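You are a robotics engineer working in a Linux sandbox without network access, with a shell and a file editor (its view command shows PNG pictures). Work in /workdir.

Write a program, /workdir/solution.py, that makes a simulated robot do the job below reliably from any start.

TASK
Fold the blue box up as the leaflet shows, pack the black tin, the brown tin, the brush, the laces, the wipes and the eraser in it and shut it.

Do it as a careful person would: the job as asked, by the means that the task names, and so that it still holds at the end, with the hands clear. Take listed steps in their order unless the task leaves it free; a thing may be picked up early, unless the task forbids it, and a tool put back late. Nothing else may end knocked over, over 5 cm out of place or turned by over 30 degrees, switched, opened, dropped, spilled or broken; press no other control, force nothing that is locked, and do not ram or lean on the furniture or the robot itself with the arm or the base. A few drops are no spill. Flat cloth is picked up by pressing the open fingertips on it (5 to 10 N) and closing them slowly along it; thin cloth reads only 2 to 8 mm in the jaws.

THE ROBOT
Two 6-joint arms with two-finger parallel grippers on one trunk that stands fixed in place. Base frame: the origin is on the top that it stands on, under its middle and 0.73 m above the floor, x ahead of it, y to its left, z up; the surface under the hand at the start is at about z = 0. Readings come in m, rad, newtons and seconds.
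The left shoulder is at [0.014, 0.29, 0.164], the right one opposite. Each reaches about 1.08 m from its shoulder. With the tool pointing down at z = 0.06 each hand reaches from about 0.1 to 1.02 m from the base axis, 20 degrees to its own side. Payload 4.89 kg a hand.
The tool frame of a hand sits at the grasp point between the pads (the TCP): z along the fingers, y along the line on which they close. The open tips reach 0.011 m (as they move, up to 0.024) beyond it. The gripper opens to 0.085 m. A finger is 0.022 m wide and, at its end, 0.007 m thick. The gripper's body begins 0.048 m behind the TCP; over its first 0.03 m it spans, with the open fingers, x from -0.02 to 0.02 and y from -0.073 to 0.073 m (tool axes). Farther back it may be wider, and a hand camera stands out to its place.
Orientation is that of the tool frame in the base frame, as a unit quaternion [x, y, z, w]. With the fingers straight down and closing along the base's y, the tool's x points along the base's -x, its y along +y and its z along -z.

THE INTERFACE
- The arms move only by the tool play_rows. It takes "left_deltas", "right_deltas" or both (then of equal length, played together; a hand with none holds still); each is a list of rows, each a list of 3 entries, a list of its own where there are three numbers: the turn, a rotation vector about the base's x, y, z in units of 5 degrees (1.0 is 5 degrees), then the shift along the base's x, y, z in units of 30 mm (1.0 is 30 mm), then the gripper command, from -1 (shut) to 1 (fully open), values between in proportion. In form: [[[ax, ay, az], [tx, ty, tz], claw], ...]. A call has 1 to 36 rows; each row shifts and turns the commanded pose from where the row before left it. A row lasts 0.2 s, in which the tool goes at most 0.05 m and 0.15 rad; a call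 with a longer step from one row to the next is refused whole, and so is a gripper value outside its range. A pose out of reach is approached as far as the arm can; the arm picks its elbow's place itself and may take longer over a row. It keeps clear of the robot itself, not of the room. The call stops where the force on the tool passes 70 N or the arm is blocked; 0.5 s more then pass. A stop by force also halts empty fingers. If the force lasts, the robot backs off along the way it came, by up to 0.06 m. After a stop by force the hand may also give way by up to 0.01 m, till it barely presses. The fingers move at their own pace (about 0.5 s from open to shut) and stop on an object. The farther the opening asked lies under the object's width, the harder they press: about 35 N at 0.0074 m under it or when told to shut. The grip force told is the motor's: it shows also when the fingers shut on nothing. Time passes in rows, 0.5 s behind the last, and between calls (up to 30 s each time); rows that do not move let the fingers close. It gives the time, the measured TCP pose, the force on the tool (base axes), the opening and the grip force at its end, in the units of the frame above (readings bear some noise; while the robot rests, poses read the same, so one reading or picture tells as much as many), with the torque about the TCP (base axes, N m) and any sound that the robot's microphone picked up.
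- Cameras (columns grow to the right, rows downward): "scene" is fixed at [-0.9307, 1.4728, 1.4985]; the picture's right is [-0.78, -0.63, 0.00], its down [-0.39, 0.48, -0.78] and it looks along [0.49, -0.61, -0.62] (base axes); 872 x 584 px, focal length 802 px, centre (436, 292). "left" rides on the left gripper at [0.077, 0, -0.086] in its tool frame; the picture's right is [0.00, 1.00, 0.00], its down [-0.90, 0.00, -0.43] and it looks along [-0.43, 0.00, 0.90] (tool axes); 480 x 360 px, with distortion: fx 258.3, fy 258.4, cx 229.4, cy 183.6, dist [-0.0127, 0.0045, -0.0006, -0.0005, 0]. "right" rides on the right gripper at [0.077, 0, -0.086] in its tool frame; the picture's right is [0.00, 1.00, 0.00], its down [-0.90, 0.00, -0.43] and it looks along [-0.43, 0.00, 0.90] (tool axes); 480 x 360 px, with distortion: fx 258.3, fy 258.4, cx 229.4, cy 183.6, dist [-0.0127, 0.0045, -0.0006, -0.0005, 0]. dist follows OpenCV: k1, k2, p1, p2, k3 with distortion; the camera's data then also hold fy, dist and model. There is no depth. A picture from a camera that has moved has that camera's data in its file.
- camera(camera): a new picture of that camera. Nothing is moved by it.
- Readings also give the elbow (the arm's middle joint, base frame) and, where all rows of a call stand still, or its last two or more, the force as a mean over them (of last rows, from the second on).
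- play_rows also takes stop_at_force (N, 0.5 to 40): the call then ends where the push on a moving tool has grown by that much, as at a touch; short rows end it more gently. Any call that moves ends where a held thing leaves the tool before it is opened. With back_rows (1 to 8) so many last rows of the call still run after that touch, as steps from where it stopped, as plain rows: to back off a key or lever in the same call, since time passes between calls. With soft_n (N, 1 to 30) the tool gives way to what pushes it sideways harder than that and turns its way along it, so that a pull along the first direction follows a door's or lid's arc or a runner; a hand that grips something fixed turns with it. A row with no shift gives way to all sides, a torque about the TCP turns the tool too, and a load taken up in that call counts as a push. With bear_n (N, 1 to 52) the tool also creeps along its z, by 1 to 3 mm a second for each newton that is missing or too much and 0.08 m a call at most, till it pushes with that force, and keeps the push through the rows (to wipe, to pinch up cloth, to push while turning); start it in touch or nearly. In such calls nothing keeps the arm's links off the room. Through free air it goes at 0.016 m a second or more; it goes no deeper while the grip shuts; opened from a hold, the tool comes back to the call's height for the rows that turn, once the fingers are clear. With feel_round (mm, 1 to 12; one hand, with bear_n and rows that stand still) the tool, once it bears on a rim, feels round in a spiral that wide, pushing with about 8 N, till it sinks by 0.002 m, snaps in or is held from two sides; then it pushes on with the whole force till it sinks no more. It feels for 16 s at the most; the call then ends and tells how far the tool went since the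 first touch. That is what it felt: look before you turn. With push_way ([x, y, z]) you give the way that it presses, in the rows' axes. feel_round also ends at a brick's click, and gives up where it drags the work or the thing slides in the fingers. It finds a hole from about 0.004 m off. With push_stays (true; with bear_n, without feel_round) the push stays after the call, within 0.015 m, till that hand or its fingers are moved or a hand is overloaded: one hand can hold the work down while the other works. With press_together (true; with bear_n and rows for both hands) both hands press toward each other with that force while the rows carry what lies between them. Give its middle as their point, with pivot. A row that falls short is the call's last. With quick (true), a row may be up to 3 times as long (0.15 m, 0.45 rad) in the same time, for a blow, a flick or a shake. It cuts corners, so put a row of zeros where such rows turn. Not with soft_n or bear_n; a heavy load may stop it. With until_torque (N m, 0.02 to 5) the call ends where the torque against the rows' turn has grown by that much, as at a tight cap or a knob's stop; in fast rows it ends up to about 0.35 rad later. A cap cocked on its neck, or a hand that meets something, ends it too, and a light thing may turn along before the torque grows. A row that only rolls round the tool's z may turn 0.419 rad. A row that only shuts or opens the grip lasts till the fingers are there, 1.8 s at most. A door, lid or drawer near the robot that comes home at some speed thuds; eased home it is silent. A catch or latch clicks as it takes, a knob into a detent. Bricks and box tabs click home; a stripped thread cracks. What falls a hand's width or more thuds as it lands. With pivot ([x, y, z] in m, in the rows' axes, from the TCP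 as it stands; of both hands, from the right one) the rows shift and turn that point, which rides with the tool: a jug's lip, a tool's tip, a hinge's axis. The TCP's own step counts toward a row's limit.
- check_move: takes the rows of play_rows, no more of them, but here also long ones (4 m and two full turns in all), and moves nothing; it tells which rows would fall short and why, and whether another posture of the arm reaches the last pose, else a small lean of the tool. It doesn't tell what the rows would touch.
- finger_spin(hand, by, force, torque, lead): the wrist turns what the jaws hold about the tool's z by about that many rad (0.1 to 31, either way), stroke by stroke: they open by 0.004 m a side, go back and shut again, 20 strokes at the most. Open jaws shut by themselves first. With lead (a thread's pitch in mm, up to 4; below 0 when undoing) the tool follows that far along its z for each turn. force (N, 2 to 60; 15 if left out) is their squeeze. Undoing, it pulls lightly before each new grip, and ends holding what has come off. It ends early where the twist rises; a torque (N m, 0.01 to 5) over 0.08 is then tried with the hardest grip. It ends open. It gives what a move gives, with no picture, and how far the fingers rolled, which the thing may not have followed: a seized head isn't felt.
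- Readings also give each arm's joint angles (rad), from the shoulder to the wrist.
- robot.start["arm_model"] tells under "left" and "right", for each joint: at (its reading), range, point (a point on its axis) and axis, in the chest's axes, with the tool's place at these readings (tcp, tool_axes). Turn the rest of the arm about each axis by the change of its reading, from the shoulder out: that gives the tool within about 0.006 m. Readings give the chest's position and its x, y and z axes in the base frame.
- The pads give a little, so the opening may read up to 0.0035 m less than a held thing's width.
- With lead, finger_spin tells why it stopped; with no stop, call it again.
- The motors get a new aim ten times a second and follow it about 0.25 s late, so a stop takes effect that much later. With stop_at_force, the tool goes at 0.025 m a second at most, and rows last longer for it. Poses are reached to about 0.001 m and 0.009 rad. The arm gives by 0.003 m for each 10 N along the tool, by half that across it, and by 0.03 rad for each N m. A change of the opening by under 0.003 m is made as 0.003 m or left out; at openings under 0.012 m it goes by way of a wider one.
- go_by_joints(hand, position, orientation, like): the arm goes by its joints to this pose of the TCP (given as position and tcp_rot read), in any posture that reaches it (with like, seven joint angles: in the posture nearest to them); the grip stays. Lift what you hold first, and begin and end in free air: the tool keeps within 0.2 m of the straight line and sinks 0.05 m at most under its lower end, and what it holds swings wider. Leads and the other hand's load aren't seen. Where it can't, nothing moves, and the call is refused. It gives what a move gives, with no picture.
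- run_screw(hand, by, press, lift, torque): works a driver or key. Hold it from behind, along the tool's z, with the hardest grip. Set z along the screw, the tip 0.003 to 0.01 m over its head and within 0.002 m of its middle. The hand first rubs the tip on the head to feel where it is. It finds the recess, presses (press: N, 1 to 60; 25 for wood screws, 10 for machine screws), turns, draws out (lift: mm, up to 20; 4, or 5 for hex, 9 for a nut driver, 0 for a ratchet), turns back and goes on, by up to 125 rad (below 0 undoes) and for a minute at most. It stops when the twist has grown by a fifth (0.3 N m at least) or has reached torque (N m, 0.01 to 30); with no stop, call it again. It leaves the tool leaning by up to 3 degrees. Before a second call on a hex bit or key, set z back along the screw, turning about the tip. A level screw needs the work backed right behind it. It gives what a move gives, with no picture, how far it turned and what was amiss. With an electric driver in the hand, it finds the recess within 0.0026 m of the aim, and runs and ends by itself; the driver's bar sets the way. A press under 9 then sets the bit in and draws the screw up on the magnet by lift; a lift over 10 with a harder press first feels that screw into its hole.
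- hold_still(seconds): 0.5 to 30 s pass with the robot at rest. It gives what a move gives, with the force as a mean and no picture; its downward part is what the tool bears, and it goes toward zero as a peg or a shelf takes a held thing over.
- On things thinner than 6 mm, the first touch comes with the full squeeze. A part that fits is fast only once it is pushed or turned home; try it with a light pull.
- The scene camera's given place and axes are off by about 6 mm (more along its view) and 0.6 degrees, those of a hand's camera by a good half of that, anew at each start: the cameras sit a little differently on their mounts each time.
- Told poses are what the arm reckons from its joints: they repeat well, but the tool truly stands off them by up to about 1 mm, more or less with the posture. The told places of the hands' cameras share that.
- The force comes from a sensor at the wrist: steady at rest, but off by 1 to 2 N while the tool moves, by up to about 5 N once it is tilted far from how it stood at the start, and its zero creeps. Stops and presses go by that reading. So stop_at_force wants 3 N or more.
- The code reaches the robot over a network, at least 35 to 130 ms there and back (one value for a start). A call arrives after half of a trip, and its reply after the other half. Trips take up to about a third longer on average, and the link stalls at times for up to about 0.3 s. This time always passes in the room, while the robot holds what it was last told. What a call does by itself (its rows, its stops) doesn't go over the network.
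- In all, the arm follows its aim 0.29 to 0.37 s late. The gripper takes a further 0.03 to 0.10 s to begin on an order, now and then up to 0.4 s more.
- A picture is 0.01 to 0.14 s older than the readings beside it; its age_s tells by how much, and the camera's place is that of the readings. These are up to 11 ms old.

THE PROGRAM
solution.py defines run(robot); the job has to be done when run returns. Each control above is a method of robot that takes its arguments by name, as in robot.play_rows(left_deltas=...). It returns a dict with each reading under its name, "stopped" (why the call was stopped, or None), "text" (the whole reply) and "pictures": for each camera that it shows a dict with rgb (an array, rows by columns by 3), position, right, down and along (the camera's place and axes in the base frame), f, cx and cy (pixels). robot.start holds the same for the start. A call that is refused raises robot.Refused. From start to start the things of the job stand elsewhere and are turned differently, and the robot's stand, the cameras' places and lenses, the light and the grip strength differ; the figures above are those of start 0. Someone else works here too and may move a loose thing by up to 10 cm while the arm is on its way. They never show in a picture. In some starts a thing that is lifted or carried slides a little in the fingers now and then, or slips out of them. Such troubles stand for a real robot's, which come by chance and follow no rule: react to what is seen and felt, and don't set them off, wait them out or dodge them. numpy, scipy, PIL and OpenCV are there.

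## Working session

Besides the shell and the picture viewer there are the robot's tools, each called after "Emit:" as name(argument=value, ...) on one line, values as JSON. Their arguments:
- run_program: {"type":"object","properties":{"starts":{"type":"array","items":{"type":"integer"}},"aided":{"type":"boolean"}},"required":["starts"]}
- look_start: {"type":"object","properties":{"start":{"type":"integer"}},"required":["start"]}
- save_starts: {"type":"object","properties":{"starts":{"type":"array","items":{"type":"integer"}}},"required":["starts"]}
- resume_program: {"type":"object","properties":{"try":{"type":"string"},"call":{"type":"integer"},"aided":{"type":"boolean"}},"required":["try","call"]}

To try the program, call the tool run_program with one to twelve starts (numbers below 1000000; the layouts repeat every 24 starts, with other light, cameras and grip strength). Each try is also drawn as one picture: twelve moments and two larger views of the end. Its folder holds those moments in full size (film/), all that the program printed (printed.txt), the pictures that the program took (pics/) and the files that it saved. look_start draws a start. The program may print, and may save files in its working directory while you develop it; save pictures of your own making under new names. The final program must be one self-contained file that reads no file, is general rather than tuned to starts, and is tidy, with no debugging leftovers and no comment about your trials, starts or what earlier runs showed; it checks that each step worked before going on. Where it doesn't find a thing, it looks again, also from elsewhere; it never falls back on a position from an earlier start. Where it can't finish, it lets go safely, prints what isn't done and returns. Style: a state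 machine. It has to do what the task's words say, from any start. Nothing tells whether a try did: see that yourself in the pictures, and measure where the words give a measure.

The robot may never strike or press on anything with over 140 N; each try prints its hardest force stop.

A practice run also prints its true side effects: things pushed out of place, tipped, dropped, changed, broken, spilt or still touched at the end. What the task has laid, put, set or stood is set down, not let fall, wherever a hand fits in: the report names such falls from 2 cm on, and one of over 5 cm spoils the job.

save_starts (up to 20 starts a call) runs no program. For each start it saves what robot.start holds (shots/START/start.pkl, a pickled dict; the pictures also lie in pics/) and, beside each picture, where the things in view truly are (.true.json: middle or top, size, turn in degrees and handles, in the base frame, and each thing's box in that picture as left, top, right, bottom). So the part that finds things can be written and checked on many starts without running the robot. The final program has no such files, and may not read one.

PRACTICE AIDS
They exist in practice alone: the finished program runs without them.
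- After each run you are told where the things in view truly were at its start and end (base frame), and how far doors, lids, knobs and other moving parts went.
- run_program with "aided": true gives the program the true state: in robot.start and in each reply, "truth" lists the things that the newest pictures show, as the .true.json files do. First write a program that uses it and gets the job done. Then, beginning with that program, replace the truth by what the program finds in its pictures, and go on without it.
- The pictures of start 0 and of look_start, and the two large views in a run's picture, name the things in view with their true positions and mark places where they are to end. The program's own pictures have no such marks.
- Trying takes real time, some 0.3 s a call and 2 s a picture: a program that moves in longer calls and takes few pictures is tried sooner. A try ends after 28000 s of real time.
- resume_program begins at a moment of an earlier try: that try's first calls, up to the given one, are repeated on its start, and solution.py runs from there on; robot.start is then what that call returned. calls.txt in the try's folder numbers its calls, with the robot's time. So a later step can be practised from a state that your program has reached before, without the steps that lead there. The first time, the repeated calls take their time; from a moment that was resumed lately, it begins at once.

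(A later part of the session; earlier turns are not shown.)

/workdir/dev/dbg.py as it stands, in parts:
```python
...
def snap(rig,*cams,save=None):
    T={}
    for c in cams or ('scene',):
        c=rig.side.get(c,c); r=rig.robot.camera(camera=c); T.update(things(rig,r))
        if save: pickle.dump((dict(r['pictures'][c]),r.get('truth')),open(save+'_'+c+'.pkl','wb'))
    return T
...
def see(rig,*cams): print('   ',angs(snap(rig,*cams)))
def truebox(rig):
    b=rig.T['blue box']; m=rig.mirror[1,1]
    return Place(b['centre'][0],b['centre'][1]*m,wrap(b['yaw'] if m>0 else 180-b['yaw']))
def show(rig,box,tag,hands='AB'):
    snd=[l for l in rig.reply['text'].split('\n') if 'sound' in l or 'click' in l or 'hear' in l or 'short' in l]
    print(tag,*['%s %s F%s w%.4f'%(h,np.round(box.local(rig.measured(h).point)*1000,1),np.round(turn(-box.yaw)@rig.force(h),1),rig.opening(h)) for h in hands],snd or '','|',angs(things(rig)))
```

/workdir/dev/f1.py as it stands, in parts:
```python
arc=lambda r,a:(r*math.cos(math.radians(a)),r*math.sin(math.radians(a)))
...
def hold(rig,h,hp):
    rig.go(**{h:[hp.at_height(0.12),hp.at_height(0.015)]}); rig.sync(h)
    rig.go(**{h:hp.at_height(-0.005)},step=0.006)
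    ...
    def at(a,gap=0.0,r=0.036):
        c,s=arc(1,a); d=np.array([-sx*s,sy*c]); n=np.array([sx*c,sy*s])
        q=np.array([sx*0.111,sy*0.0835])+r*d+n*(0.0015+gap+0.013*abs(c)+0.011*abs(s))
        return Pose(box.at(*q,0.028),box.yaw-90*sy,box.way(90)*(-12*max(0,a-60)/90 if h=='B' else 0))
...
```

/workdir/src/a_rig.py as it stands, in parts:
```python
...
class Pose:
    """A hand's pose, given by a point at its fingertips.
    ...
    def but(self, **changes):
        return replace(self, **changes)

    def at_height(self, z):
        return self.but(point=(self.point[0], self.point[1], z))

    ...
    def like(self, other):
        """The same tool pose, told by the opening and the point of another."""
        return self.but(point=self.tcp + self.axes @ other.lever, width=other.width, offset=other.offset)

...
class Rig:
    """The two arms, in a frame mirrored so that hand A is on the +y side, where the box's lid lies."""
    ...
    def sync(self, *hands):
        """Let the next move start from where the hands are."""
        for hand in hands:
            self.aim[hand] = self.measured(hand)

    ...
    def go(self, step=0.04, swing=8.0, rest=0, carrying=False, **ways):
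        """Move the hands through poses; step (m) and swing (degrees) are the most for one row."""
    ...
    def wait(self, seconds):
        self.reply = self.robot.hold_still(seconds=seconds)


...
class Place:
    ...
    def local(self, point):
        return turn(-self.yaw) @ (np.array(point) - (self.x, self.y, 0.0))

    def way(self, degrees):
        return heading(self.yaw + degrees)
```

```bash
cd /workdir; cat runs/028_start1/printed.txt; ls runs/028_start1 runs/028_start1/pics; cat dev/mont.py; cat src/b_arm.py; python3 -c "
import json
t=json.load(open('shots/0/pics/000_scene.true.json'))
print(json.dumps(t)[:5000])"
```

```text
up B [ -0.5 -99.6  87.3] F[-0.3 -0.3  0. ] w0.0496  | box [0.253, -0.079, 0.001] -179.0 0 FW:73.6 IW:34.3 LBE:87.7 LFE:88.6 RBE:88.6 RFE:85 WT:6.4
(-0.075, 0.088) B [  0.3 -74.6  88.1] F[ 0.1 -0.8  0.3] w0.0496  | box [0.253, -0.079, 0.001] -179.0 0 FW:87.2 IW:35.1 LBE:87.7 LFE:88.9 RBE:88.6 RFE:88.8 WT:7
(-0.055, 0.075) B [  0.2 -54.9  75. ] F[ 0.3 -1.2  1.7] w0.0503  | box [0.253, -0.079, 0.001] -179.0 0 FW:91.6 IW:52.7 LBE:87.7 LFE:96.8 RBE:88.6 RFE:95.8 WT:10.7
(-0.047, 0.062) B [ -0.2 -45.9  63.3] F[0.4 1.1 4.8] w0.0514  | box [0.253, -0.079, 0.001] -179.0 0 FW:91.8 IW:66.8 LBE:87.7 LFE:98 RBE:88.6 RFE:97 WT:13
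(-0.046, 0.05) B [ -0.3 -44.   52.2] F[0.  3.8 7. ] w0.0540  | box [0.253, -0.079, 0.001] -179.0 0 FW:86.1 IW:81 LBE:87.7 LFE:88.7 RBE:88.6 RFE:88.5 WT:12.6
(-0.046, 0.04) B [  0.  -44.   43.1] F[0.5 4.8 6.2] w0.0555  | box [0.253, -0.079, 0.001] -179.0 0 FW:85.8 IW:82.9 LBE:87.7 LFE:88.7 RBE:88.6 RFE:88.5 WT:12.7
(-0.046, 0.03) B [ -0.4 -45.1  30.9] F[0.8 1.7 4.6] w0.0548  | box [0.253, -0.079, 0.001] -179.0 0 FW:86.8 IW:84.6 LBE:87.7 LFE:88.8 RBE:88.6 RFE:88.8 WT:11.8
0.04 B [  0.5 -90.   26.5] F[ 0.1 -4.4  9.4] w0.0503  | box [0.253, -0.079, 0.001] -179.0 0 FW:90.4 IW:83.7 LBE:87.7 LFE:91.4 RBE:88.6 RFE:91.4 WT:11.3
0.03 B [  0.4 -87.8  25.3] F[-0.6  1.9  5.4] w0.0492  | box [0.253, -0.079, 0.001] -179.0 0 FW:87.6 IW:84.7 LBE:87.7 LFE:89 RBE:88.6 RFE:89 WT:11.3
0.022 B [  0.2 -88.1  25.3] F[-0.5  0.7  5. ] w0.0492  | box [0.253, -0.079, 0.001] -179.0 0 FW:83.1 IW:86 LBE:87.7 LFE:88.1 RBE:88.6 RFE:87.9 WT:11.5
0.016 B [  0.2 -88.5  25. ] F[-0.1  0.1  6.1] w0.0488  | box [0.253, -0.079, 0.001] -179.0 0 FW:79.8 IW:86.6 LBE:87.7 LFE:88.1 RBE:88.6 RFE:87 WT:11.5
0.01 B [  0.3 -87.   25.1] F[-0.1  0.8  5. ] w0.0488  | box [0.254, -0.079, 0.001] -179.0 0 FW:78.3 IW:86.7 LBE:87.7 LFE:88.1 RBE:88.6 RFE:86.6 WT:11.6
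    box [0.254, -0.079, 0.001] -179.0 0 FW:78.3 IW:86.7 LBE:87.7 LFE:88.1 RBE:88.6 RFE:86.6 WT:11.6
runs/028_start1:
calls.txt
film
film.png
pics
printed.txt
solution.py

runs/028_start1/pics:
171_scene.json
171_scene.png
172_scene.json
172_scene.png
190_scene.json
190_scene.png
191_left.json
191_left.png
192_right.json
192_right.png
import sys,glob,cv2,numpy as np
# usage: mont.py run [pattern] [cols] [scale] [first:last]
run=glob.glob('/workdir/runs/%s*'%sys.argv[1])[0]
pat=sys.argv[2] if len(sys.argv)>2 else '*'
cols=int(sys.argv[3]) if len(sys.argv)>3 else 3
sc=float(sys.argv[4]) if len(sys.argv)>4 else 1
fs=[f for f in sorted(glob.glob(run+'/pics/%s.png'%pat),key=lambda f:int(f.split('/')[-1].split('_')[0])) if '/000_' not in f]
if len(sys.argv)>5: fs=eval('fs[%s]'%sys.argv[5])
W,H=int(480*sc),int(360*sc); ims=[]
for f in fs:
    im=cv2.imread(f)
    if im.shape[1]>480: im=im[:,47:-47]
    im=cv2.resize(im,(W,H),interpolation=cv2.INTER_AREA if im.shape[1]>W else cv2.INTER_CUBIC); cv2.putText(im,f.split('/')[-1][:-4],(4,16),0,0.55,(0,0,255),2); ims.append(im)
while len(ims)%cols: ims.append(np.zeros((H,W,3),'u1'))
cv2.imwrite('/tmp/a.jpg',np.vstack([np.hstack(ims[i:i+cols]) for i in range(0,len(ims),cols)]),[1,90])


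def arm_points(hand, pose):
    """Shoulder, elbow and wrist points of an arm at a pose, and its joint angles; None out of reach."""
    flip = np.array([1.0, -1.0 if hand == "A" else 1.0, 1.0])
    axes = pose.axes * flip[:, None] * flip
    base = np.array([0.06, -0.42, 0.164])
    wrist = pose.tcp * flip - 0.242 * axes[:, 2] - base
    radius = math.hypot(wrist[0], wrist[1])
    if radius < 0.15:
        return None
    swing = math.degrees(math.atan2(wrist[1], wrist[0]) - math.asin(0.134 / radius))
    ahead, across = heading(swing), heading(swing + 90)
    link = np.cross(axes[:, 2], across)
    link /= np.linalg.norm(link)
    knuckle = wrist - 0.0997 * link
    out, high = knuckle @ ahead, knuckle[2]
    span = math.hypot(out, high)
    if not 0.13 < span < 0.8:
        return None
    raised = math.atan2(out, high) - math.acos((0.425 ** 2 + span ** 2 - 0.392 ** 2) / (2 * 0.425 * span))
    elbow = 0.425 * (math.sin(raised) * ahead + math.cos(raised) * UP)
    points = [0.138 * across, elbow + 0.138 * across, elbow + 0.007 * across,
              knuckle - 0.127 * across, knuckle, wrist]
    return [(base + point) * flip for point in points], swing, math.degrees(raised)
{"time_s": 0.0, "things": [{"name": "blue box", "centre": [0.109, 0.234, 0.002], "size": [0.213, 0.173, 0.003], "yaw": -3.0, "tilt": 0, "foot_top_z": [0.0, 0.003], "box": [418, 339, 476, 380]}, {"name": "black tin", "centre": [0.142, -0.034, 0.011], "size": [0.052, 0.052, 0.021], "yaw": 91.0, "tilt": 0, "foot_top_z": [0.0, 0.021], "box": [467, 282, 485, 298]}, {"name": "brown tin", "centre": [0.181, -0.202, 0.011], "size": [0.052, 0.052, 0.021], "yaw": 78.0, "tilt": 0, "foot_top_z": [0.0, 0.021], "box": [489, 251, 506, 266]}, {"name": "brush", "centre": [0.04, -0.164, 0.012], "size": [0.092, 0.032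, 0.023], "yaw": 104.0, "tilt": 0, "foot_top_z": [0.0, 0.023], "box": [520, 270, 538, 291]}, {"name": "laces", "centre": [0.312, 0.073, 0.009], "size": [0.075, 0.03, 0.018], "yaw": -51.0, "tilt": 0, "foot_top_z": [0.0, 0.018], "box": [403, 276, 414, 296]}, {"name": "wipes", "centre": [0.165, -0.287, 0.01], "size": [0.066, 0.044, 0.02], "yaw": 71.0, "tilt": 0, "foot_top_z": [0.0, 0.02], "box": [505, 239, 522, 257]}, {"name": "eraser", "centre": [0.246, -0.071, 0.009], "size": [0.052, 0.03, 0.018], "yaw": 2.0, "tilt": 0, "foot_top_z": [0.0, 0.018], "box": [452, 264, 465, 279]}, {"name": "leaflet", "centre": [0.596, 0.155, 0.133], "size": [0.42, 0.193, 0.265], "yaw": -93.0, "tilt": 0, "foot_top_z": [0.0, 0.265], "box": [244, 171, 391, 311]}, {"name": "finished boot", "centre": [0.637, -0.36, 0.045], "size": [0.27, 0.095, 0.09], "yaw": -82.0, "tilt": 0, "foot_top_z": [0.0, 0.09]}, {"name": "blue box right front ear", "centre": [0.237, 0.115, 0.002], "handles": [[0.231, 0.092, 0.002]], "moves": "turns", "axis": [-1.0, 0.05, 0.0], "pivot": [0.239, 0.144, 0.002], "now": -0.0, "shut_open": [90.0, 0.0], "box": [406, 300, 416, 311]}]}
```

View /workdir/start0/pics/000_scene.png

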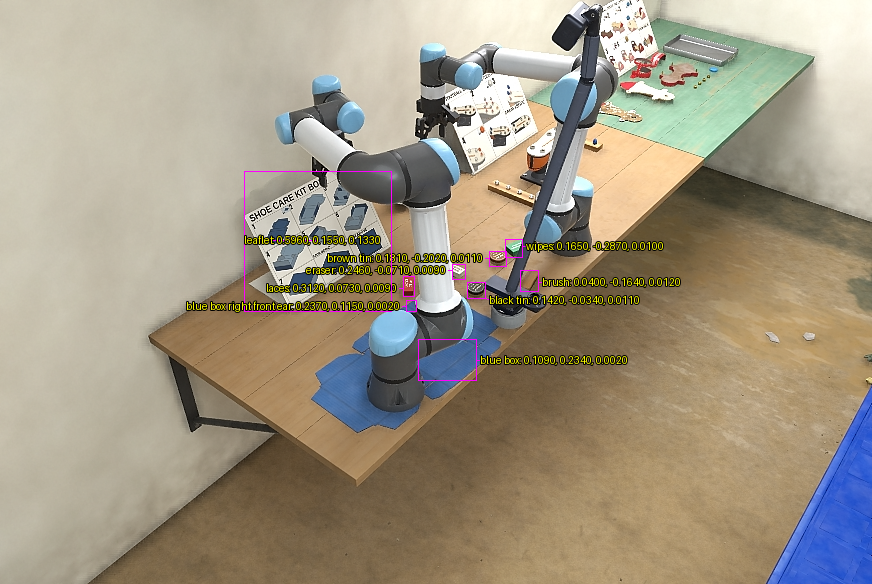

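```bash
cd /workdir; cat > dev/e25.py <<'EOF'
def chain(rig):
    T=rig.T; a=0; p=np.array([-0.0865,0.0015]); out=[]
    for n,L in (('front wall',0.053),('wall top',0.007),('inner wall',0.05)):
        a+=T['blue box '+n]['now']; p=p+np.array([-arc(L,a)[0],arc(L,a)[1]]); out.append(np.round(p*1000,1))
    box=truebox(rig)
    print('      chain',*out,'dir %.0f'%a,'IW pivot',np.round(box.local(rig.mirror@T['blue box inner wall']['pivot'])*1000),'handle',np.round(box.local(rig.mirror@T['blue box inner wall']['handles'][0])*1000))
def run(robot):
    rig=Rig(robot,True); snap(rig); box=truebox(rig)
    rig.go(A=rig.aim['A'].at_height(0.02)); 
    hold(rig,'A',Pose(box.at(0,0.05,0),box.yaw-90,box.way(90)*14,0.03))
    X=0; W=0.034
    P=lambda p,**k:rig.go(B=p,**k)
    q=lambda y,z,w=W:Pose(box.at(X,y,z),box.yaw,(0,0,0),w,(0,w/2))
    P([q(-0.165,0.15),q(-0.165,0.085)]); rig.sync('B')
    P(q(-0.10,0.088),step=0.01,rest=1); show(rig,box,'up','B')
    for y,z in((-0.075,0.088),(-0.062,0.078),(-0.057,0.066),(-0.057,0.056),(-0.057,0.048),(-0.057,0.04),(-0.057,0.032),(-0.057,0.024)):
        P(q(y,z),step=0.005,rest=2); show(rig,box,(y,z),'B'); chain(rig)
    see(rig,'scene','B','A')
EOF
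cat src/a_rig.py dev/dbg.py dev/f1.py dev/e25.py > solution.py
```

```text
(no output)
```

Emit:
resume_program(try="026_start1", call=132, aided=true)

```text
start 1: the program ran to its end; ended at 283 s after 17 calls; force stops 0; side effects: kit box is still touched; kit box front is still touched; kit box inner is still touched; picture: runs/029_start1/film.png
truly, at the start (base frame, m): blue box middle [0.233, -0.122, 0.002], turned -172.0 degrees; black tin middle [0.279, 0.171, 0.011], turned -30.0 degrees; blue box inside top [0.233, -0.124, 0.003], turned -172.0 degrees; brown tin middle [0.19, 0.247, 0.011], turned 170.0 degrees; brush middle [0.269, 0.328, 0.012], turned 156.0 degrees; laces middle [0.019, 0.128, 0.009], turned 82.0 degrees; wipes middle [0.153, 0.163, 0.01], turned -164.0 degrees; eraser middle [0.381, 0.14, 0.009], turned -50.0 degrees; blue box left front ear middle [0.349, 0.007, 0.002], turned to -0.0 degrees (shut 90.0, open 0.0); blue box left side middle [0.365, -0.104, 0.002], turned to 0.0 degrees (shut 90.0, open 0.0); blue box left back ear middle [0.38, -0.216, 0.002], turned to 0.0 degrees (shut 90.0, open 0.0); blue box front wall middle [0.218, -0.01, 0.002], turned to -0.0 degrees (shut 90.0, open 0.0); blue box wall top middle [0.214, 0.02, 0.002], turned to -0.0 degrees (shut 90.0, open 0.0); blue box inner wall middle [0.21, 0.049, 0.002], turned to -0.0 degrees (shut 90.0, open 0.0); blue box back wall middle [0.248, -0.234, 0.002], turned to -0.0 degrees (shut 90.0, open 0.0)
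truly, at the end (base frame, m): blue box middle [0.254, -0.079, 0.001], turned -179.0 degrees; black tin middle [0.279, 0.171, 0.011], turned -30.0 degrees; blue box inside top [0.254, -0.081, 0.003], turned -179.0 degrees; brown tin middle [0.19, 0.247, 0.011], turned 170.0 degrees; brush middle [0.269, 0.328, 0.012], turned 156.0 degrees; laces middle [0.019, 0.128, 0.009], turned 82.0 degrees; wipes middle [0.153, 0.163, 0.01], turned -164.0 degrees; eraser middle [0.381, 0.14, 0.009], turned -50.0 degrees; blue box inner wall middle [0.252, -0.013, 0.043], turned to 112.6 degrees (shut 90.0, open 0.0); blue box wall top middle [0.252, 0.007, 0.058], turned to 20.1 degrees (shut 90.0, open 0.0); blue box front wall middle [0.252, 0.008, 0.028], turned to 89.5 degrees (shut 90.0, open 0.0); blue box back wall middle [0.256, -0.192, 0.002], turned to 0.2 degrees (shut 90.0, open 0.0); blue box right back ear middle [0.175, -0.164, 0.031], turned to 88.6 degrees (shut 90.0, open 0.0); blue box left back ear middle [0.336, -0.162, 0.031], turned to 87.7 degrees (shut 90.0, open 0.0); blue box right side middle [0.144, -0.081, 0.028], turned to 83.6 degrees (shut 90.0, open 0.0); blue box left side middle [0.363, -0.077, 0.028], turned to 83.6 degrees (shut 90.0, open 0.0)
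truly, parts that move: blue box left front ear turns from 90 (shut) to 0 (open) degrees: -0 at the start, -0 to 92.7 on the way, 89.5 at the end; blue box left side turns from 90 (shut) to 0 (open) degrees: 0 at the start, 0 to 83.6 on the way, 83.6 at the end; blue box left back ear turns from 90 (shut) to 0 (open) degrees: 0 at the start, 0 to 87.7 on the way, 87.7 at the end; blue box front wall turns from 90 (shut) to 0 (open) degrees: -0 at the start, -0 to 90.9 on the way, 89.5 at the end; blue box wall top turns from 90 (shut) to 0 (open) degrees: -0 at the start, -0 to 20.1 on the way, 20.1 at the end; blue box inner wall turns from 90 (shut) to 0 (open) degrees: -0 at the start, -0 to 112.6 on the way, 112.6 at the end; blue box back wall turns from 90 (shut) to 0 (open) degrees: -0 at the start, -0 to 0.2 on the way, 0.2 at the end; blue box right back ear turns from 90 (shut) to 0 (open) degrees: 88.6 at the start, 88.6 to 88.6 on the way, 88.6 at the end
up B [  -0.1 -100.    87.7] F[ 0.2 -0.1  0.8] w0.0348  | box [0.253, -0.079, 0.001] -179.0 0 FW:73.9 IW:33.7 LBE:87.7 LFE:88.7 RBE:88.6 RFE:85.1 WT:6.5
(-0.075, 0.088) B [  0.6 -74.5  87.8] F[-0.3 -0.4  0.4] w0.0344  | box [0.253, -0.079, 0.001] -179.0 0 FW:87.1 IW:36 LBE:87.7 LFE:88.9 RBE:88.6 RFE:88.8 WT:7.1
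      chain [-89.2  54.4] [-88.7  61.4] [-56.4  99.6] dir 130 IW pivot [  1. -89.  61.] handle [  0. -60.  95.]
(-0.062, 0.078) B [ -0.1 -62.   78.2] F[ 1.2 -0.1  2.7] w0.0348  | box [0.253, -0.079, 0.001] -179.0 0 FW:90.6 IW:50.6 LBE:87.7 LFE:91.5 RBE:88.6 RFE:91.8 WT:9.5
      chain [-85.9  54.5] [-84.7  61.4] [-41.1  85.9] dir 151 IW pivot [  0. -85.  61.] handle [ -0. -46.  83.]
(-0.057, 0.066) B [ -0.  -56.2  67.3] F[-0.7 -0.5  5. ] w0.0348  | box [0.253, -0.079, 0.001] -179.0 0 FW:90.9 IW:67.3 LBE:87.7 LFE:92.7 RBE:88.6 RFE:92.4 WT:11.7
      chain [-85.7  54.5] [-84.1  61.3] [-34.9  70.1] dir 170 IW pivot [  0. -84.  61.] handle [  1. -41.  69.]
(-0.057, 0.056) B [ -0.2 -55.   59.4] F[-1.1  1.1  8.9] w0.0359  | box [0.253, -0.079, 0.001] -179.0 0 FW:89.2 IW:82.1 LBE:87.7 LFE:89.8 RBE:88.6 RFE:89.8 WT:11.7
      chain [-87.2  54.5] [-85.9  61.4] [-36.   58.8] dir 183 IW pivot [  1. -86.  61.] handle [  1. -42.  59.]
(-0.057, 0.048) B [  0.1 -54.2  53.6] F[-1.4  1.4 13.6] w0.0359  | box [0.253, -0.079, 0.001] -179.0 0 FW:89.1 IW:92.1 LBE:87.7 LFE:89.4 RBE:88.6 RFE:89.4 WT:11.3
      chain [-87.3  54.5] [-86.1  61.4] [-37.3  50.6] dir 192 IW pivot [  1. -86.  61.] handle [  1. -43.  52.]
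(-0.057, 0.04) B [  0.1 -54.3  47.6] F[-2.8  1.9 19.6] w0.0366  | box [0.253, -0.079, 0.001] -179.0 0 FW:89.4 IW:101.3 LBE:87.7 LFE:89.5 RBE:88.6 RFE:89.5 WT:12.1
      chain [-87.1  54.5] [-85.7  61.4] [-39.6  42. ] dir 203 IW pivot [  1. -86.  61.] handle [  1. -45.  44.]
(-0.057, 0.032) B [ -0.  -53.4  40.3] F[-2.9  4.1 21.8] w0.0403  | box [0.254, -0.079, 0.001] -179.0 0 FW:89.4 IW:107.9 LBE:87.7 LFE:89.5 RBE:88.6 RFE:89.5 WT:15.5
      chain [-87.1  54.5] [-85.3  61.3] [-43.2  34.2] dir 213 IW pivot [ -1. -85.  61.] handle [ -0. -48.  37.]
(-0.057, 0.024) B [  0.2 -53.3  35. ] F[-4.5  2.  28.2] w0.0414  | box [0.254, -0.079, 0.001] -179.0 0 FW:89.5 IW:112 LBE:87.7 LFE:89.5 RBE:88.6 RFE:89.5 WT:19.1
      chain [-87.   54.5] [-84.7  61.1] [-46.8  28.6] dir 221 IW pivot [ -1. -85.  61.] handle [ -0. -51.  32.]
    box [0.254, -0.079, 0.001] -179.0 0 FW:89.5 IW:112.6 LBE:87.7 LFE:89.5 LS:83.5 RBE:88.6 RFE:89.5 RS:83.5 WT:20
```

```bash
cd /workdir; python3 dev/mont.py 029 '*' 2 1.5 '-3:'; ls runs/029_start1/pics
```

```text
171_scene.json
171_scene.png
172_scene.json
172_scene.png
187_scene.json
187_scene.png
188_left.json
188_left.png
189_right.json
189_right.png
```

View /tmp/a.jpg

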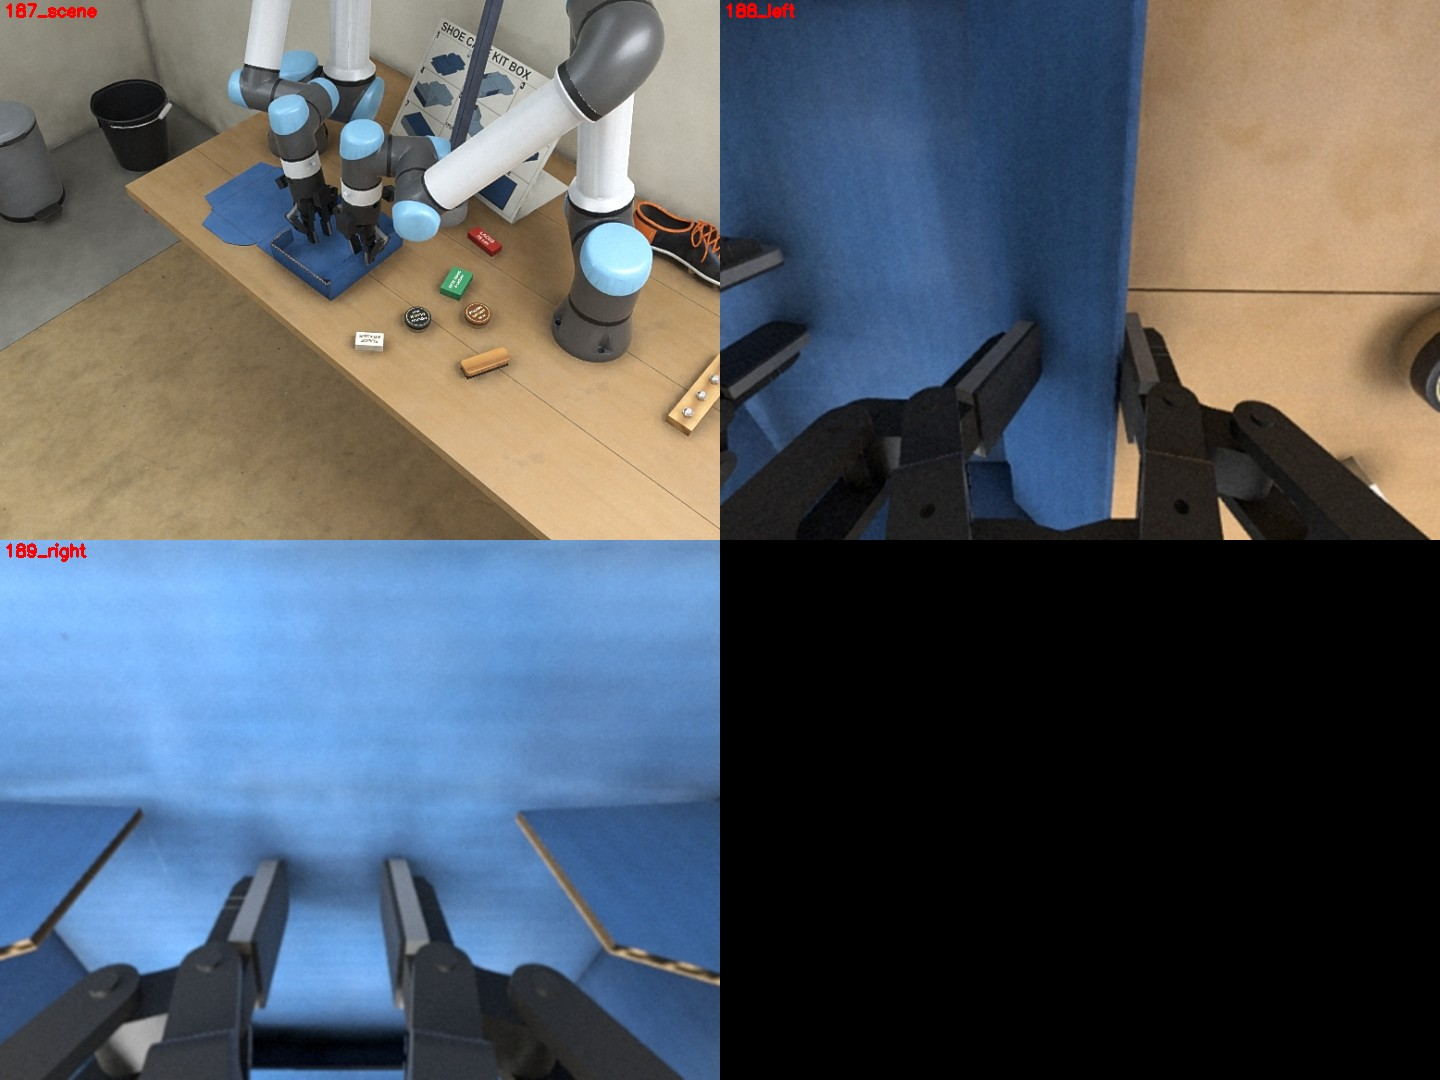

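```bash
cd /workdir; cat > dev/e26.py <<'EOF'
def chain(rig):
    T=rig.T; a=0; p=np.array([-0.0865,0.0015]); out=[]
    for n,L in (('front wall',0.053),('wall top',0.007),('inner wall',0.05)):
        a+=T['blue box '+n]['now']; p=p+np.array([-arc(L,a)[0],arc(L,a)[1]]); out.append(np.round(p*1000,1))
    print('      chain',*out,'dir %.0f'%a)
def run(robot):
    rig=Rig(robot,True); snap(rig); box=truebox(rig)
    rig.go(A=rig.aim['A'].at_height(0.02)); 
    hold(rig,'A',Pose(box.at(0,0.05,0),box.yaw-90,box.way(90)*14,0.03))
    X=0
    P=lambda p,**k:rig.go(B=p,**k)
    q=lambda y,z:Pose(box.at(X,y,z),box.yaw,(0,0,0),0)
    P([q(-0.175,0.15),q(-0.175,0.085)]); rig.sync('B')
    P(q(-0.10,0.088),step=0.01,rest=1); show(rig,box,'up','B')
    for y,z in((-0.08,0.086),(-0.07,0.076),(-0.067,0.066),(-0.067,0.06),(-0.067,0.056),(-0.067,0.052),(-0.066,0.048),(-0.065,0.044),(-0.064,0.04)):
        P(q(y,z),step=0.005,rest=2); snap(rig) if z<0.07 else 0; show(rig,box,(y,z),'B'); chain(rig)
    rig.wait(5);  show(rig,box,'dwell','B');
    P(q(-0.07,0.13))
    see(rig,'scene','B')
EOF
cat src/a_rig.py dev/dbg.py dev/f1.py dev/e26.py > solution.py
```

```text
(no output)
```

Emit:
resume_program(try="026_start1", call=132, aided=true)

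```text
start 1: the program ran to its end; ended at 290 s after 26 calls; force stops 0; side effects: kit box is still touched; picture: runs/030_start1/film.png
truly, at the start (base frame, m): blue box middle [0.233, -0.122, 0.002], turned -172.0 degrees; black tin middle [0.279, 0.171, 0.011], turned -30.0 degrees; blue box inside top [0.233, -0.124, 0.003], turned -172.0 degrees; brown tin middle [0.19, 0.247, 0.011], turned 170.0 degrees; brush middle [0.269, 0.328, 0.012], turned 156.0 degrees; laces middle [0.019, 0.128, 0.009], turned 82.0 degrees; wipes middle [0.153, 0.163, 0.01], turned -164.0 degrees; eraser middle [0.381, 0.14, 0.009], turned -50.0 degrees; blue box left front ear middle [0.349, 0.007, 0.002], turned to -0.0 degrees (shut 90.0, open 0.0); blue box left side middle [0.365, -0.104, 0.002], turned to 0.0 degrees (shut 90.0, open 0.0); blue box left back ear middle [0.38, -0.216, 0.002], turned to 0.0 degrees (shut 90.0, open 0.0); blue box front wall middle [0.218, -0.01, 0.002], turned to -0.0 degrees (shut 90.0, open 0.0); blue box wall top middle [0.214, 0.02, 0.002], turned to -0.0 degrees (shut 90.0, open 0.0); blue box inner wall middle [0.21, 0.049, 0.002], turned to -0.0 degrees (shut 90.0, open 0.0); blue box back wall middle [0.248, -0.234, 0.002], turned to -0.0 degrees (shut 90.0, open 0.0)
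truly, at the end (base frame, m): blue box middle [0.254, -0.078, 0.001], turned -179.0 degrees; black tin middle [0.279, 0.171, 0.011], turned -30.0 degrees; blue box inside top [0.254, -0.08, 0.003], turned -179.0 degrees; brown tin middle [0.19, 0.247, 0.011], turned 170.0 degrees; brush middle [0.269, 0.328, 0.012], turned 156.0 degrees; laces middle [0.019, 0.128, 0.009], turned 82.0 degrees; wipes middle [0.153, 0.163, 0.01], turned -164.0 degrees; eraser middle [0.381, 0.14, 0.009], turned -50.0 degrees; blue box back wall middle [0.256, -0.192, 0.002], turned to 0.2 degrees (shut 90.0, open 0.0); blue box left back ear middle [0.338, -0.161, 0.033], turned to 87.7 degrees (shut 90.0, open 0.0); blue box right back ear middle [0.172, -0.164, 0.033], turned to 88.5 degrees (shut 90.0, open 0.0); blue box inner wall middle [0.252, 0.03, 0.07], turned to 66.2 degrees (shut 90.0, open 0.0); blue box wall top middle [0.251, 0.043, 0.046], turned to 7.0 degrees (shut 90.0, open 0.0); blue box left side middle [0.365, -0.076, 0.028], turned to 79.0 degrees (shut 90.0, open 0.0); blue box right side middle [0.142, -0.081, 0.028], turned to 78.0 degrees (shut 90.0, open 0.0); blue box front wall middle [0.252, 0.025, 0.022], turned to 51.2 degrees (shut 90.0, open 0.0)
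truly, parts that move: blue box left front ear turns from 90 (shut) to 0 (open) degrees: -0 at the start, -0 to 93.4 on the way, 89.5 at the end; blue box left side turns from 90 (shut) to 0 (open) degrees: 0 at the start, 0 to 79 on the way, 79 at the end; blue box left back ear turns from 90 (shut) to 0 (open) degrees: 0 at the start, 0 to 87.7 on the way, 87.7 at the end; blue box front wall turns from 90 (shut) to 0 (open) degrees: -0 at the start, -0 to 89.5 on the way, 51.2 at the end; blue box wall top turns from 90 (shut) to 0 (open) degrees: -0 at the start, -0 to 17.9 on the way, 7 at the end; blue box inner wall turns from 90 (shut) to 0 (open) degrees: -0 at the start, -0 to 115.2 on the way, 66.2 at the end; blue box back wall turns from 90 (shut) to 0 (open) degrees: -0 at the start, -0 to 0.2 on the way, 0.2 at the end; blue box right back ear turns from 90 (shut) to 0 (open) degrees: 88.6 at the start, 88.5 to 88.6 on the way, 88.5 at the end
up B [   0.1 -100.2   87.8] F[-1.1 -0.1  1. ] w0.0000  | box [0.253, -0.079, 0.001] -179.0 0 FW:73.1 IW:34.1 LBE:87.7 LFE:88.7 RBE:88.6 RFE:84.9 WT:6.4
(-0.08, 0.086) B [  0.1 -79.9  86.3] F[0.8 0.2 1. ] w0.0000  | box [0.253, -0.079, 0.001] -179.0 0 FW:84.1 IW:36.5 LBE:87.7 LFE:88.6 RBE:88.6 RFE:88 WT:7.1
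      chain [-91.9  54.2] [-91.8  61.2] [-61.2 100.8] dir 128
(-0.07, 0.076) B [  0.1 -69.1  77.1] F[ 0.  -0.1  3.5] w0.0000  | box [0.253, -0.079, 0.001] -179.0 0 FW:85.6 IW:53.8 LBE:87.7 LFE:88.6 RBE:88.6 RFE:88.4 WT:10.1
      chain [-90.6  54.3] [-89.9  61.3] [-46.8  86.7] dir 150
(-0.067, 0.066) B [  0.3 -65.9  67.6] F[0.4 0.4 5.5] w0.0000  | box [0.253, -0.079, 0.001] -179.0 0 FW:84.8 IW:70.7 LBE:87.7 LFE:88.6 RBE:88.6 RFE:88.2 WT:12.8
      chain [-91.3  54.3] [-90.4  61.2] [-41.4  71.4] dir 168
(-0.067, 0.06) B [  0.3 -65.5  63.7] F[1.4 1.2 8.2] w0.0000  | box [0.253, -0.079, 0.001] -179.0 0 FW:84.7 IW:78.2 LBE:87.7 LFE:88.6 RBE:88.6 RFE:88.1 WT:13.2
      chain [-91.4  54.3] [-90.4  61.2] [-40.5  64.6] dir 176
(-0.067, 0.056) B [  0.5 -65.4  61.8] F[-1.6  2.7 14.1] w0.0000  | box [0.253, -0.079, 0.001] -179.0 0 FW:84.8 IW:82.4 LBE:87.7 LFE:88.6 RBE:88.6 RFE:88.2 WT:12.8
      chain [-91.3  54.3] [-90.4  61.2] [-40.4  61.2] dir 180
(-0.067, 0.052) B [  0.3 -64.5  60.3] F[-2.8  3.  19.3] w0.0000  | box [0.253, -0.079, 0.001] -179.0 0 FW:85.6 IW:85.8 LBE:87.7 LFE:89.3 RBE:88.6 RFE:89.1 WT:12.5
      chain [-90.6  54.3] [-89.6  61.3] [-39.7  57.9] dir 184
(-0.066, 0.048) B [  0.4 -62.3  57.9] F[-3.1  4.  23.6] w0.0000  | box [0.254, -0.079, 0.001] -179.0 0 FW:87.8 IW:89.3 LBE:87.7 LFE:92.1 RBE:88.6 RFE:91.8 WT:12
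      chain [-88.5  54.5] [-87.3  61.4] [-38.   53.5] dir 189
(-0.065, 0.044) B [  0.5 -61.4  55.2] F[-2.4  5.5 25.7] w0.0000  | box [0.254, -0.079, 0.001] -179.0 0 FW:89.5 IW:95.1 LBE:87.7 LFE:93.4 RBE:88.6 RFE:93.2 WT:11.4
      chain [-87.   54.5] [-85.6  61.4] [-37.6  47.6] dir 196
(-0.064, 0.04) B [  0.5 -62.3  47.3] F[-0.5  2.1 18.5] w0.0000  | box [0.254, -0.079, 0.001] -179.0 0 FW:89.5 IW:109.1 LBE:87.7 LFE:89.7 RBE:88.6 RFE:89.7 WT:17.3
      chain [-87.   54.5] [-84.9  61.2] [-44.4  31.9] dir 216
dwell B [  0.3 -62.2  45. ] F[ 0.1  3.  12.5] w0.0000  | box [0.254, -0.078, 0.001] -179.0 0 FW:89.5 IW:115.2 LBE:87.7 LFE:89.5 RBE:88.6 RFE:89.5 WT:17.9
    box [0.254, -0.078, 0.001] -179.0 0 FW:51.2 IW:66.2 LBE:87.7 LS:79 RBE:88.5 RS:78 WT:7
```

```bash
cd /workdir; cat > dev/e27.py <<'EOF'
def chain(rig):
    T=rig.T; a=0; p=np.array([-0.0865,0.0015]); out=[]
    for n,L in (('front wall',0.053),('wall top',0.007),('inner wall',0.05)):
        a+=T['blue box '+n]['now']; p=p+np.array([-arc(L,a)[0],arc(L,a)[1]]); out.append(np.round(p*1000,1))
    print('      chain',*out,'dir %.0f'%a)
def run(robot):
    rig=Rig(robot,True); snap(rig); box=truebox(rig)
    rig.go(A=rig.aim['A'].at_height(0.02)); 
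    hold(rig,'A',Pose(box.at(0,0.05,0),box.yaw-90,box.way(90)*14,0.03))
    X=0; W=0.03
    P=lambda p,**k:rig.go(B=p,**k)
    q=lambda y,z,w=W:Pose(box.at(X,y,z),box.yaw,(0,0,0),w,(0,w/2))
    P([q(-0.165,0.15),q(-0.165,0.085)]); rig.sync('B')
    P([q(-0.10,0.088),q(-0.075,0.088),q(-0.064,0.078),q(-0.061,0.066)],step=0.008,rest=1); show(rig,box,'up','B')
    for y,z in((-0.061,0.05),(-0.061,0.04),(-0.061,0.032)):
        P(q(y,z),step=0.005,rest=2); show(rig,box,(y,z),'B'); chain(rig)
    for w,z in ((0.026,0.03),(0.022,0.028),(0.018,0.026),(0.014,0.024),(0.010,0.022),(0,0.022)):
        P(Pose(box.at(X,-0.0895 if w>0.01 else -0.083-w/2,z),box.yaw,(0,0,0),w,(0,-w/2)),step=0.004,rest=3); show(rig,box,w,'B'); chain(rig)
    see(rig,'scene','B')
EOF
cat src/a_rig.py dev/dbg.py dev/f1.py dev/e27.py > solution.py
```

```text
(no output)
```

Emit:
resume_program(try="026_start1", call=132, aided=true)

```text
start 1: the program ran to its end; ended at 286 s after 17 calls; force stops 0; side effects: kit box is still touched; kit box front is still touched; kit box inner is still touched; picture: runs/031_start1/film.png
truly, at the start (base frame, m): blue box middle [0.233, -0.122, 0.002], turned -172.0 degrees; black tin middle [0.279, 0.171, 0.011], turned -30.0 degrees; blue box inside top [0.233, -0.124, 0.003], turned -172.0 degrees; brown tin middle [0.19, 0.247, 0.011], turned 170.0 degrees; brush middle [0.269, 0.328, 0.012], turned 156.0 degrees; laces middle [0.019, 0.128, 0.009], turned 82.0 degrees; wipes middle [0.153, 0.163, 0.01], turned -164.0 degrees; eraser middle [0.381, 0.14, 0.009], turned -50.0 degrees; blue box left front ear middle [0.349, 0.007, 0.002], turned to -0.0 degrees (shut 90.0, open 0.0); blue box left side middle [0.365, -0.104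, 0.002], turned to 0.0 degrees (shut 90.0, open 0.0); blue box left back ear middle [0.38, -0.216, 0.002], turned to 0.0 degrees (shut 90.0, open 0.0); blue box front wall middle [0.218, -0.01, 0.002], turned to -0.0 degrees (shut 90.0, open 0.0); blue box wall top middle [0.214, 0.02, 0.002], turned to -0.0 degrees (shut 90.0, open 0.0); blue box inner wall middle [0.21, 0.049, 0.002], turned to -0.0 degrees (shut 90.0, open 0.0); blue box back wall middle [0.248, -0.234, 0.002], turned to -0.0 degrees (shut 90.0, open 0.0)
truly, at the end (base frame, m): blue box middle [0.254, -0.079, 0.001], turned -179.0 degrees; black tin middle [0.279, 0.171, 0.011], turned -30.0 degrees; blue box inside top [0.254, -0.08, 0.003], turned -179.0 degrees; brown tin middle [0.19, 0.247, 0.011], turned 170.0 degrees; brush middle [0.269, 0.328, 0.012], turned 156.0 degrees; laces middle [0.019, 0.128, 0.009], turned 82.0 degrees; wipes middle [0.153, 0.163, 0.01], turned -164.0 degrees; eraser middle [0.381, 0.14, 0.009], turned -50.0 degrees; blue box wall top middle [0.252, 0.004, 0.056], turned to 58.2 degrees (shut 90.0, open 0.0); blue box inner wall middle [0.252, 0.002, 0.032], turned to 121.2 degrees (shut 90.0, open 0.0); blue box front wall middle [0.252, 0.008, 0.028], turned to 90.5 degrees (shut 90.0, open 0.0); blue box back wall middle [0.256, -0.192, 0.002], turned to 0.2 degrees (shut 90.0, open 0.0); blue box right back ear middle [0.177, -0.164, 0.029], turned to 88.6 degrees (shut 90.0, open 0.0); blue box left back ear middle [0.334, -0.162, 0.029], turned to 87.7 degrees (shut 90.0, open 0.0); blue box right side middle [0.146, -0.081, 0.028], turned to 87.7 degrees (shut 90.0, open 0.0); blue box left side middle [0.361, -0.077, 0.028], turned to 87.7 degrees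 (shut 90.0, open 0.0)
truly, parts that move: blue box left front ear turns from 90 (shut) to 0 (open) degrees: -0 at the start, -0 to 91.2 on the way, 90 at the end; blue box left side turns from 90 (shut) to 0 (open) degrees: 0 at the start, 0 to 87.7 on the way, 87.7 at the end; blue box left back ear turns from 90 (shut) to 0 (open) degrees: 0 at the start, 0 to 87.7 on the way, 87.7 at the end; blue box front wall turns from 90 (shut) to 0 (open) degrees: -0 at the start, -0 to 90.6 on the way, 90.5 at the end; blue box wall top turns from 90 (shut) to 0 (open) degrees: -0 at the start, -0 to 58.2 on the way, 58.2 at the end; blue box inner wall turns from 90 (shut) to 0 (open) degrees: -0 at the start, -0 to 121.9 on the way, 121.2 at the end; blue box back wall turns from 90 (shut) to 0 (open) degrees: -0 at the start, -0 to 0.2 on the way, 0.2 at the end; blue box right back ear turns from 90 (shut) to 0 (open) degrees: 88.6 at the start, 88.6 to 88.6 on the way, 88.6 at the end
up B [  0.2 -60.5  68.6] F[-0.2  1.3  5. ] w0.0303  | box [0.253, -0.079, 0.001] -179.0 0 FW:88.5 IW:67.3 LBE:87.7 LFE:89.2 RBE:88.6 RFE:89.2 WT:11.9
(-0.061, 0.05) B [  0.3 -58.3  57.7] F[-4.1  3.5 17.5] w0.0314  | box [0.253, -0.079, 0.001] -179.0 0 FW:89.3 IW:88.2 LBE:87.7 LFE:89.5 RBE:88.6 RFE:89.4 WT:9.6
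      chain [-87.1  54.5] [-86.1  61.4] [-36.4  55.2] dir 187
(-0.061, 0.04) B [  0.3 -57.2  52.1] F[-6.2  3.9 29. ] w0.0318  | box [0.253, -0.079, 0.001] -179.0 0 FW:90.1 IW:96.4 LBE:87.7 LFE:90.5 RBE:88.6 RFE:90.5 WT:10.5
      chain [-86.4  54.5] [-85.1  61.4] [-37.3  46.8] dir 197
(-0.061, 0.032) B [  0.4 -56.8  45.8] F[-6.5  4.4 32.1] w0.0363  | box [0.254, -0.079, 0.001] -179.0 0 FW:89.5 IW:103.5 LBE:87.7 LFE:89.5 RBE:88.6 RFE:89.5 WT:13
      chain [-87.   54.5] [-85.4  61.3] [-40.5  39.4] dir 206
0.026 B [  0.4 -86.4  43.3] F[-4.  -0.1 33.5] w0.0300  | box [0.254, -0.079, 0.001] -179.0 0 FW:90.6 IW:106.8 LBE:87.7 LFE:91.2 RBE:88.6 RFE:91.2 WT:17.3
      chain [-85.9  54.5] [-83.8  61.2] [-42.7  32.7] dir 215
0.022 B [  0.5 -86.5  40.1] F[-4.8  0.5 30.7] w0.0255  | box [0.254, -0.079, 0.001] -179.0 0 FW:90.6 IW:110 LBE:87.7 LFE:91.2 RBE:88.6 RFE:91.2 WT:22.6
      chain [-85.9  54.5] [-83.2  60.9] [-46.7  26.7] dir 223
0.018 B [  0.8 -87.3  35.7] F[-5.3  0.9 23.7] w0.0218  | box [0.254, -0.079, 0.001] -179.0 0 FW:89.4 IW:113.8 LBE:87.7 LFE:89.5 RBE:88.6 RFE:89.5 WT:32.5
      chain [-87.1  54.5] [-83.4  60.4] [-55.2  19.1] dir 236
0.014 B [  0.8 -87.7  30.5] F[-0.6  3.7 13.8] w0.0159  | box [0.254, -0.079, 0.001] -179.0 0 FW:89.8 IW:117.5 LBE:87.7 LFE:89.6 RBE:88.6 RFE:89.6 WT:45.1
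      chain [-86.7  54.5] [-81.7  59.5] [-66.6  11.8] dir 252
0.01 B [  1.2 -87.1  26.4] F[ 0.5 -1.4 11. ] w0.0126  | box [0.254, -0.079, 0.001] -179.0 0 FW:90.4 IW:121.9 LBE:87.7 LFE:89.9 RBE:88.6 RFE:89.9 WT:50.4
      chain [-86.1  54.5] [-80.7  58.9] [-74.4   9.3] dir 263
0 B [  1.1 -83.6  25.3] F[ 0.7 -4.   8.4] w0.0092  | box [0.254, -0.079, 0.001] -179.0 0 FW:90.5 IW:121.4 LBE:87.7 LFE:90 RBE:88.6 RFE:90 WT:58
      chain [-86.   54.5] [-80.1  58.2] [-80.    8.2] dir 270
    box [0.254, -0.079, 0.001] -179.0 0 FW:90.5 IW:121.2 LBE:87.7 LFE:90 RBE:88.6 RFE:90 RS:87.6 WT:58.2
```

```bash
cd /workdir; tail -5 runs/031_start1/calls.txt | cut -c1-200; cat > dev/e28.py <<'EOF'
def chain(rig):
    T=rig.T; a=0; p=np.array([-0.0865,0.0015]); out=[]
    for n,L in (('front wall',0.053),('wall top',0.007),('inner wall',0.05)):
        a+=T['blue box '+n]['now']; p=p+np.array([-arc(L,a)[0],arc(L,a)[1]]); out.append(np.round(p*1000,1))
    print('      chain',*out,'dir %.0f'%a)
def run(robot):
    rig=Rig(robot,True); snap(rig); box=truebox(rig)
    rig.aim['B']=Pose(box.at(0,-0.083,0.022),box.yaw,(0,0,0),0)
    rig.go(A=rig.aim['A'].at_height(0.12)); show(rig,box,'A up')
    for z in (0.017,0.012,0.007):
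        rig.go(B=rig.aim['B'].at_height(z),step=0.002,rest=2); show(rig,box,z,'B'); chain(rig)
    rig.go(B=rig.aim['B'].like(rig.aim['B'].but(width=0.009)),rest=2)
    rig.go(B=rig.aim['B'].at_height(0.02),step=0.004,rest=2);show(rig,box,'loose','B'); chain(rig)
    p=lambda z:Pose(box.at(0.075,-0.083,z),box.yaw-180,box.way(0)*20,0)
    rig.go(A=[Pose(box.at(0.13,0.06,0.12),box.yaw-180),p(0.10),p(0.066)]); rig.sync('A')
    for z in (0.058,0.054,0.05,0.046,0.042):
        rig.go(A=p(z),step=0.003,rest=2); show(rig,box,z); chain(rig)
    rig.go(A=p(0.12)); show(rig,box,'off'); chain(rig)
    rig.go(B=rig.aim['B'].like(rig.aim['B'].but(width=0.03)),rest=2); rig.go(B=rig.aim['B'].at_height(0.13))
    see(rig,'scene','B')
EOF
cat src/a_rig.py dev/dbg.py dev/f1.py dev/e28.py > solution.py
```

```text
145 282.9 s play_rows
146 284.4 s play_rows
147 286.0 s play_rows
148 286.1 s camera
149 286.2 s camera
```

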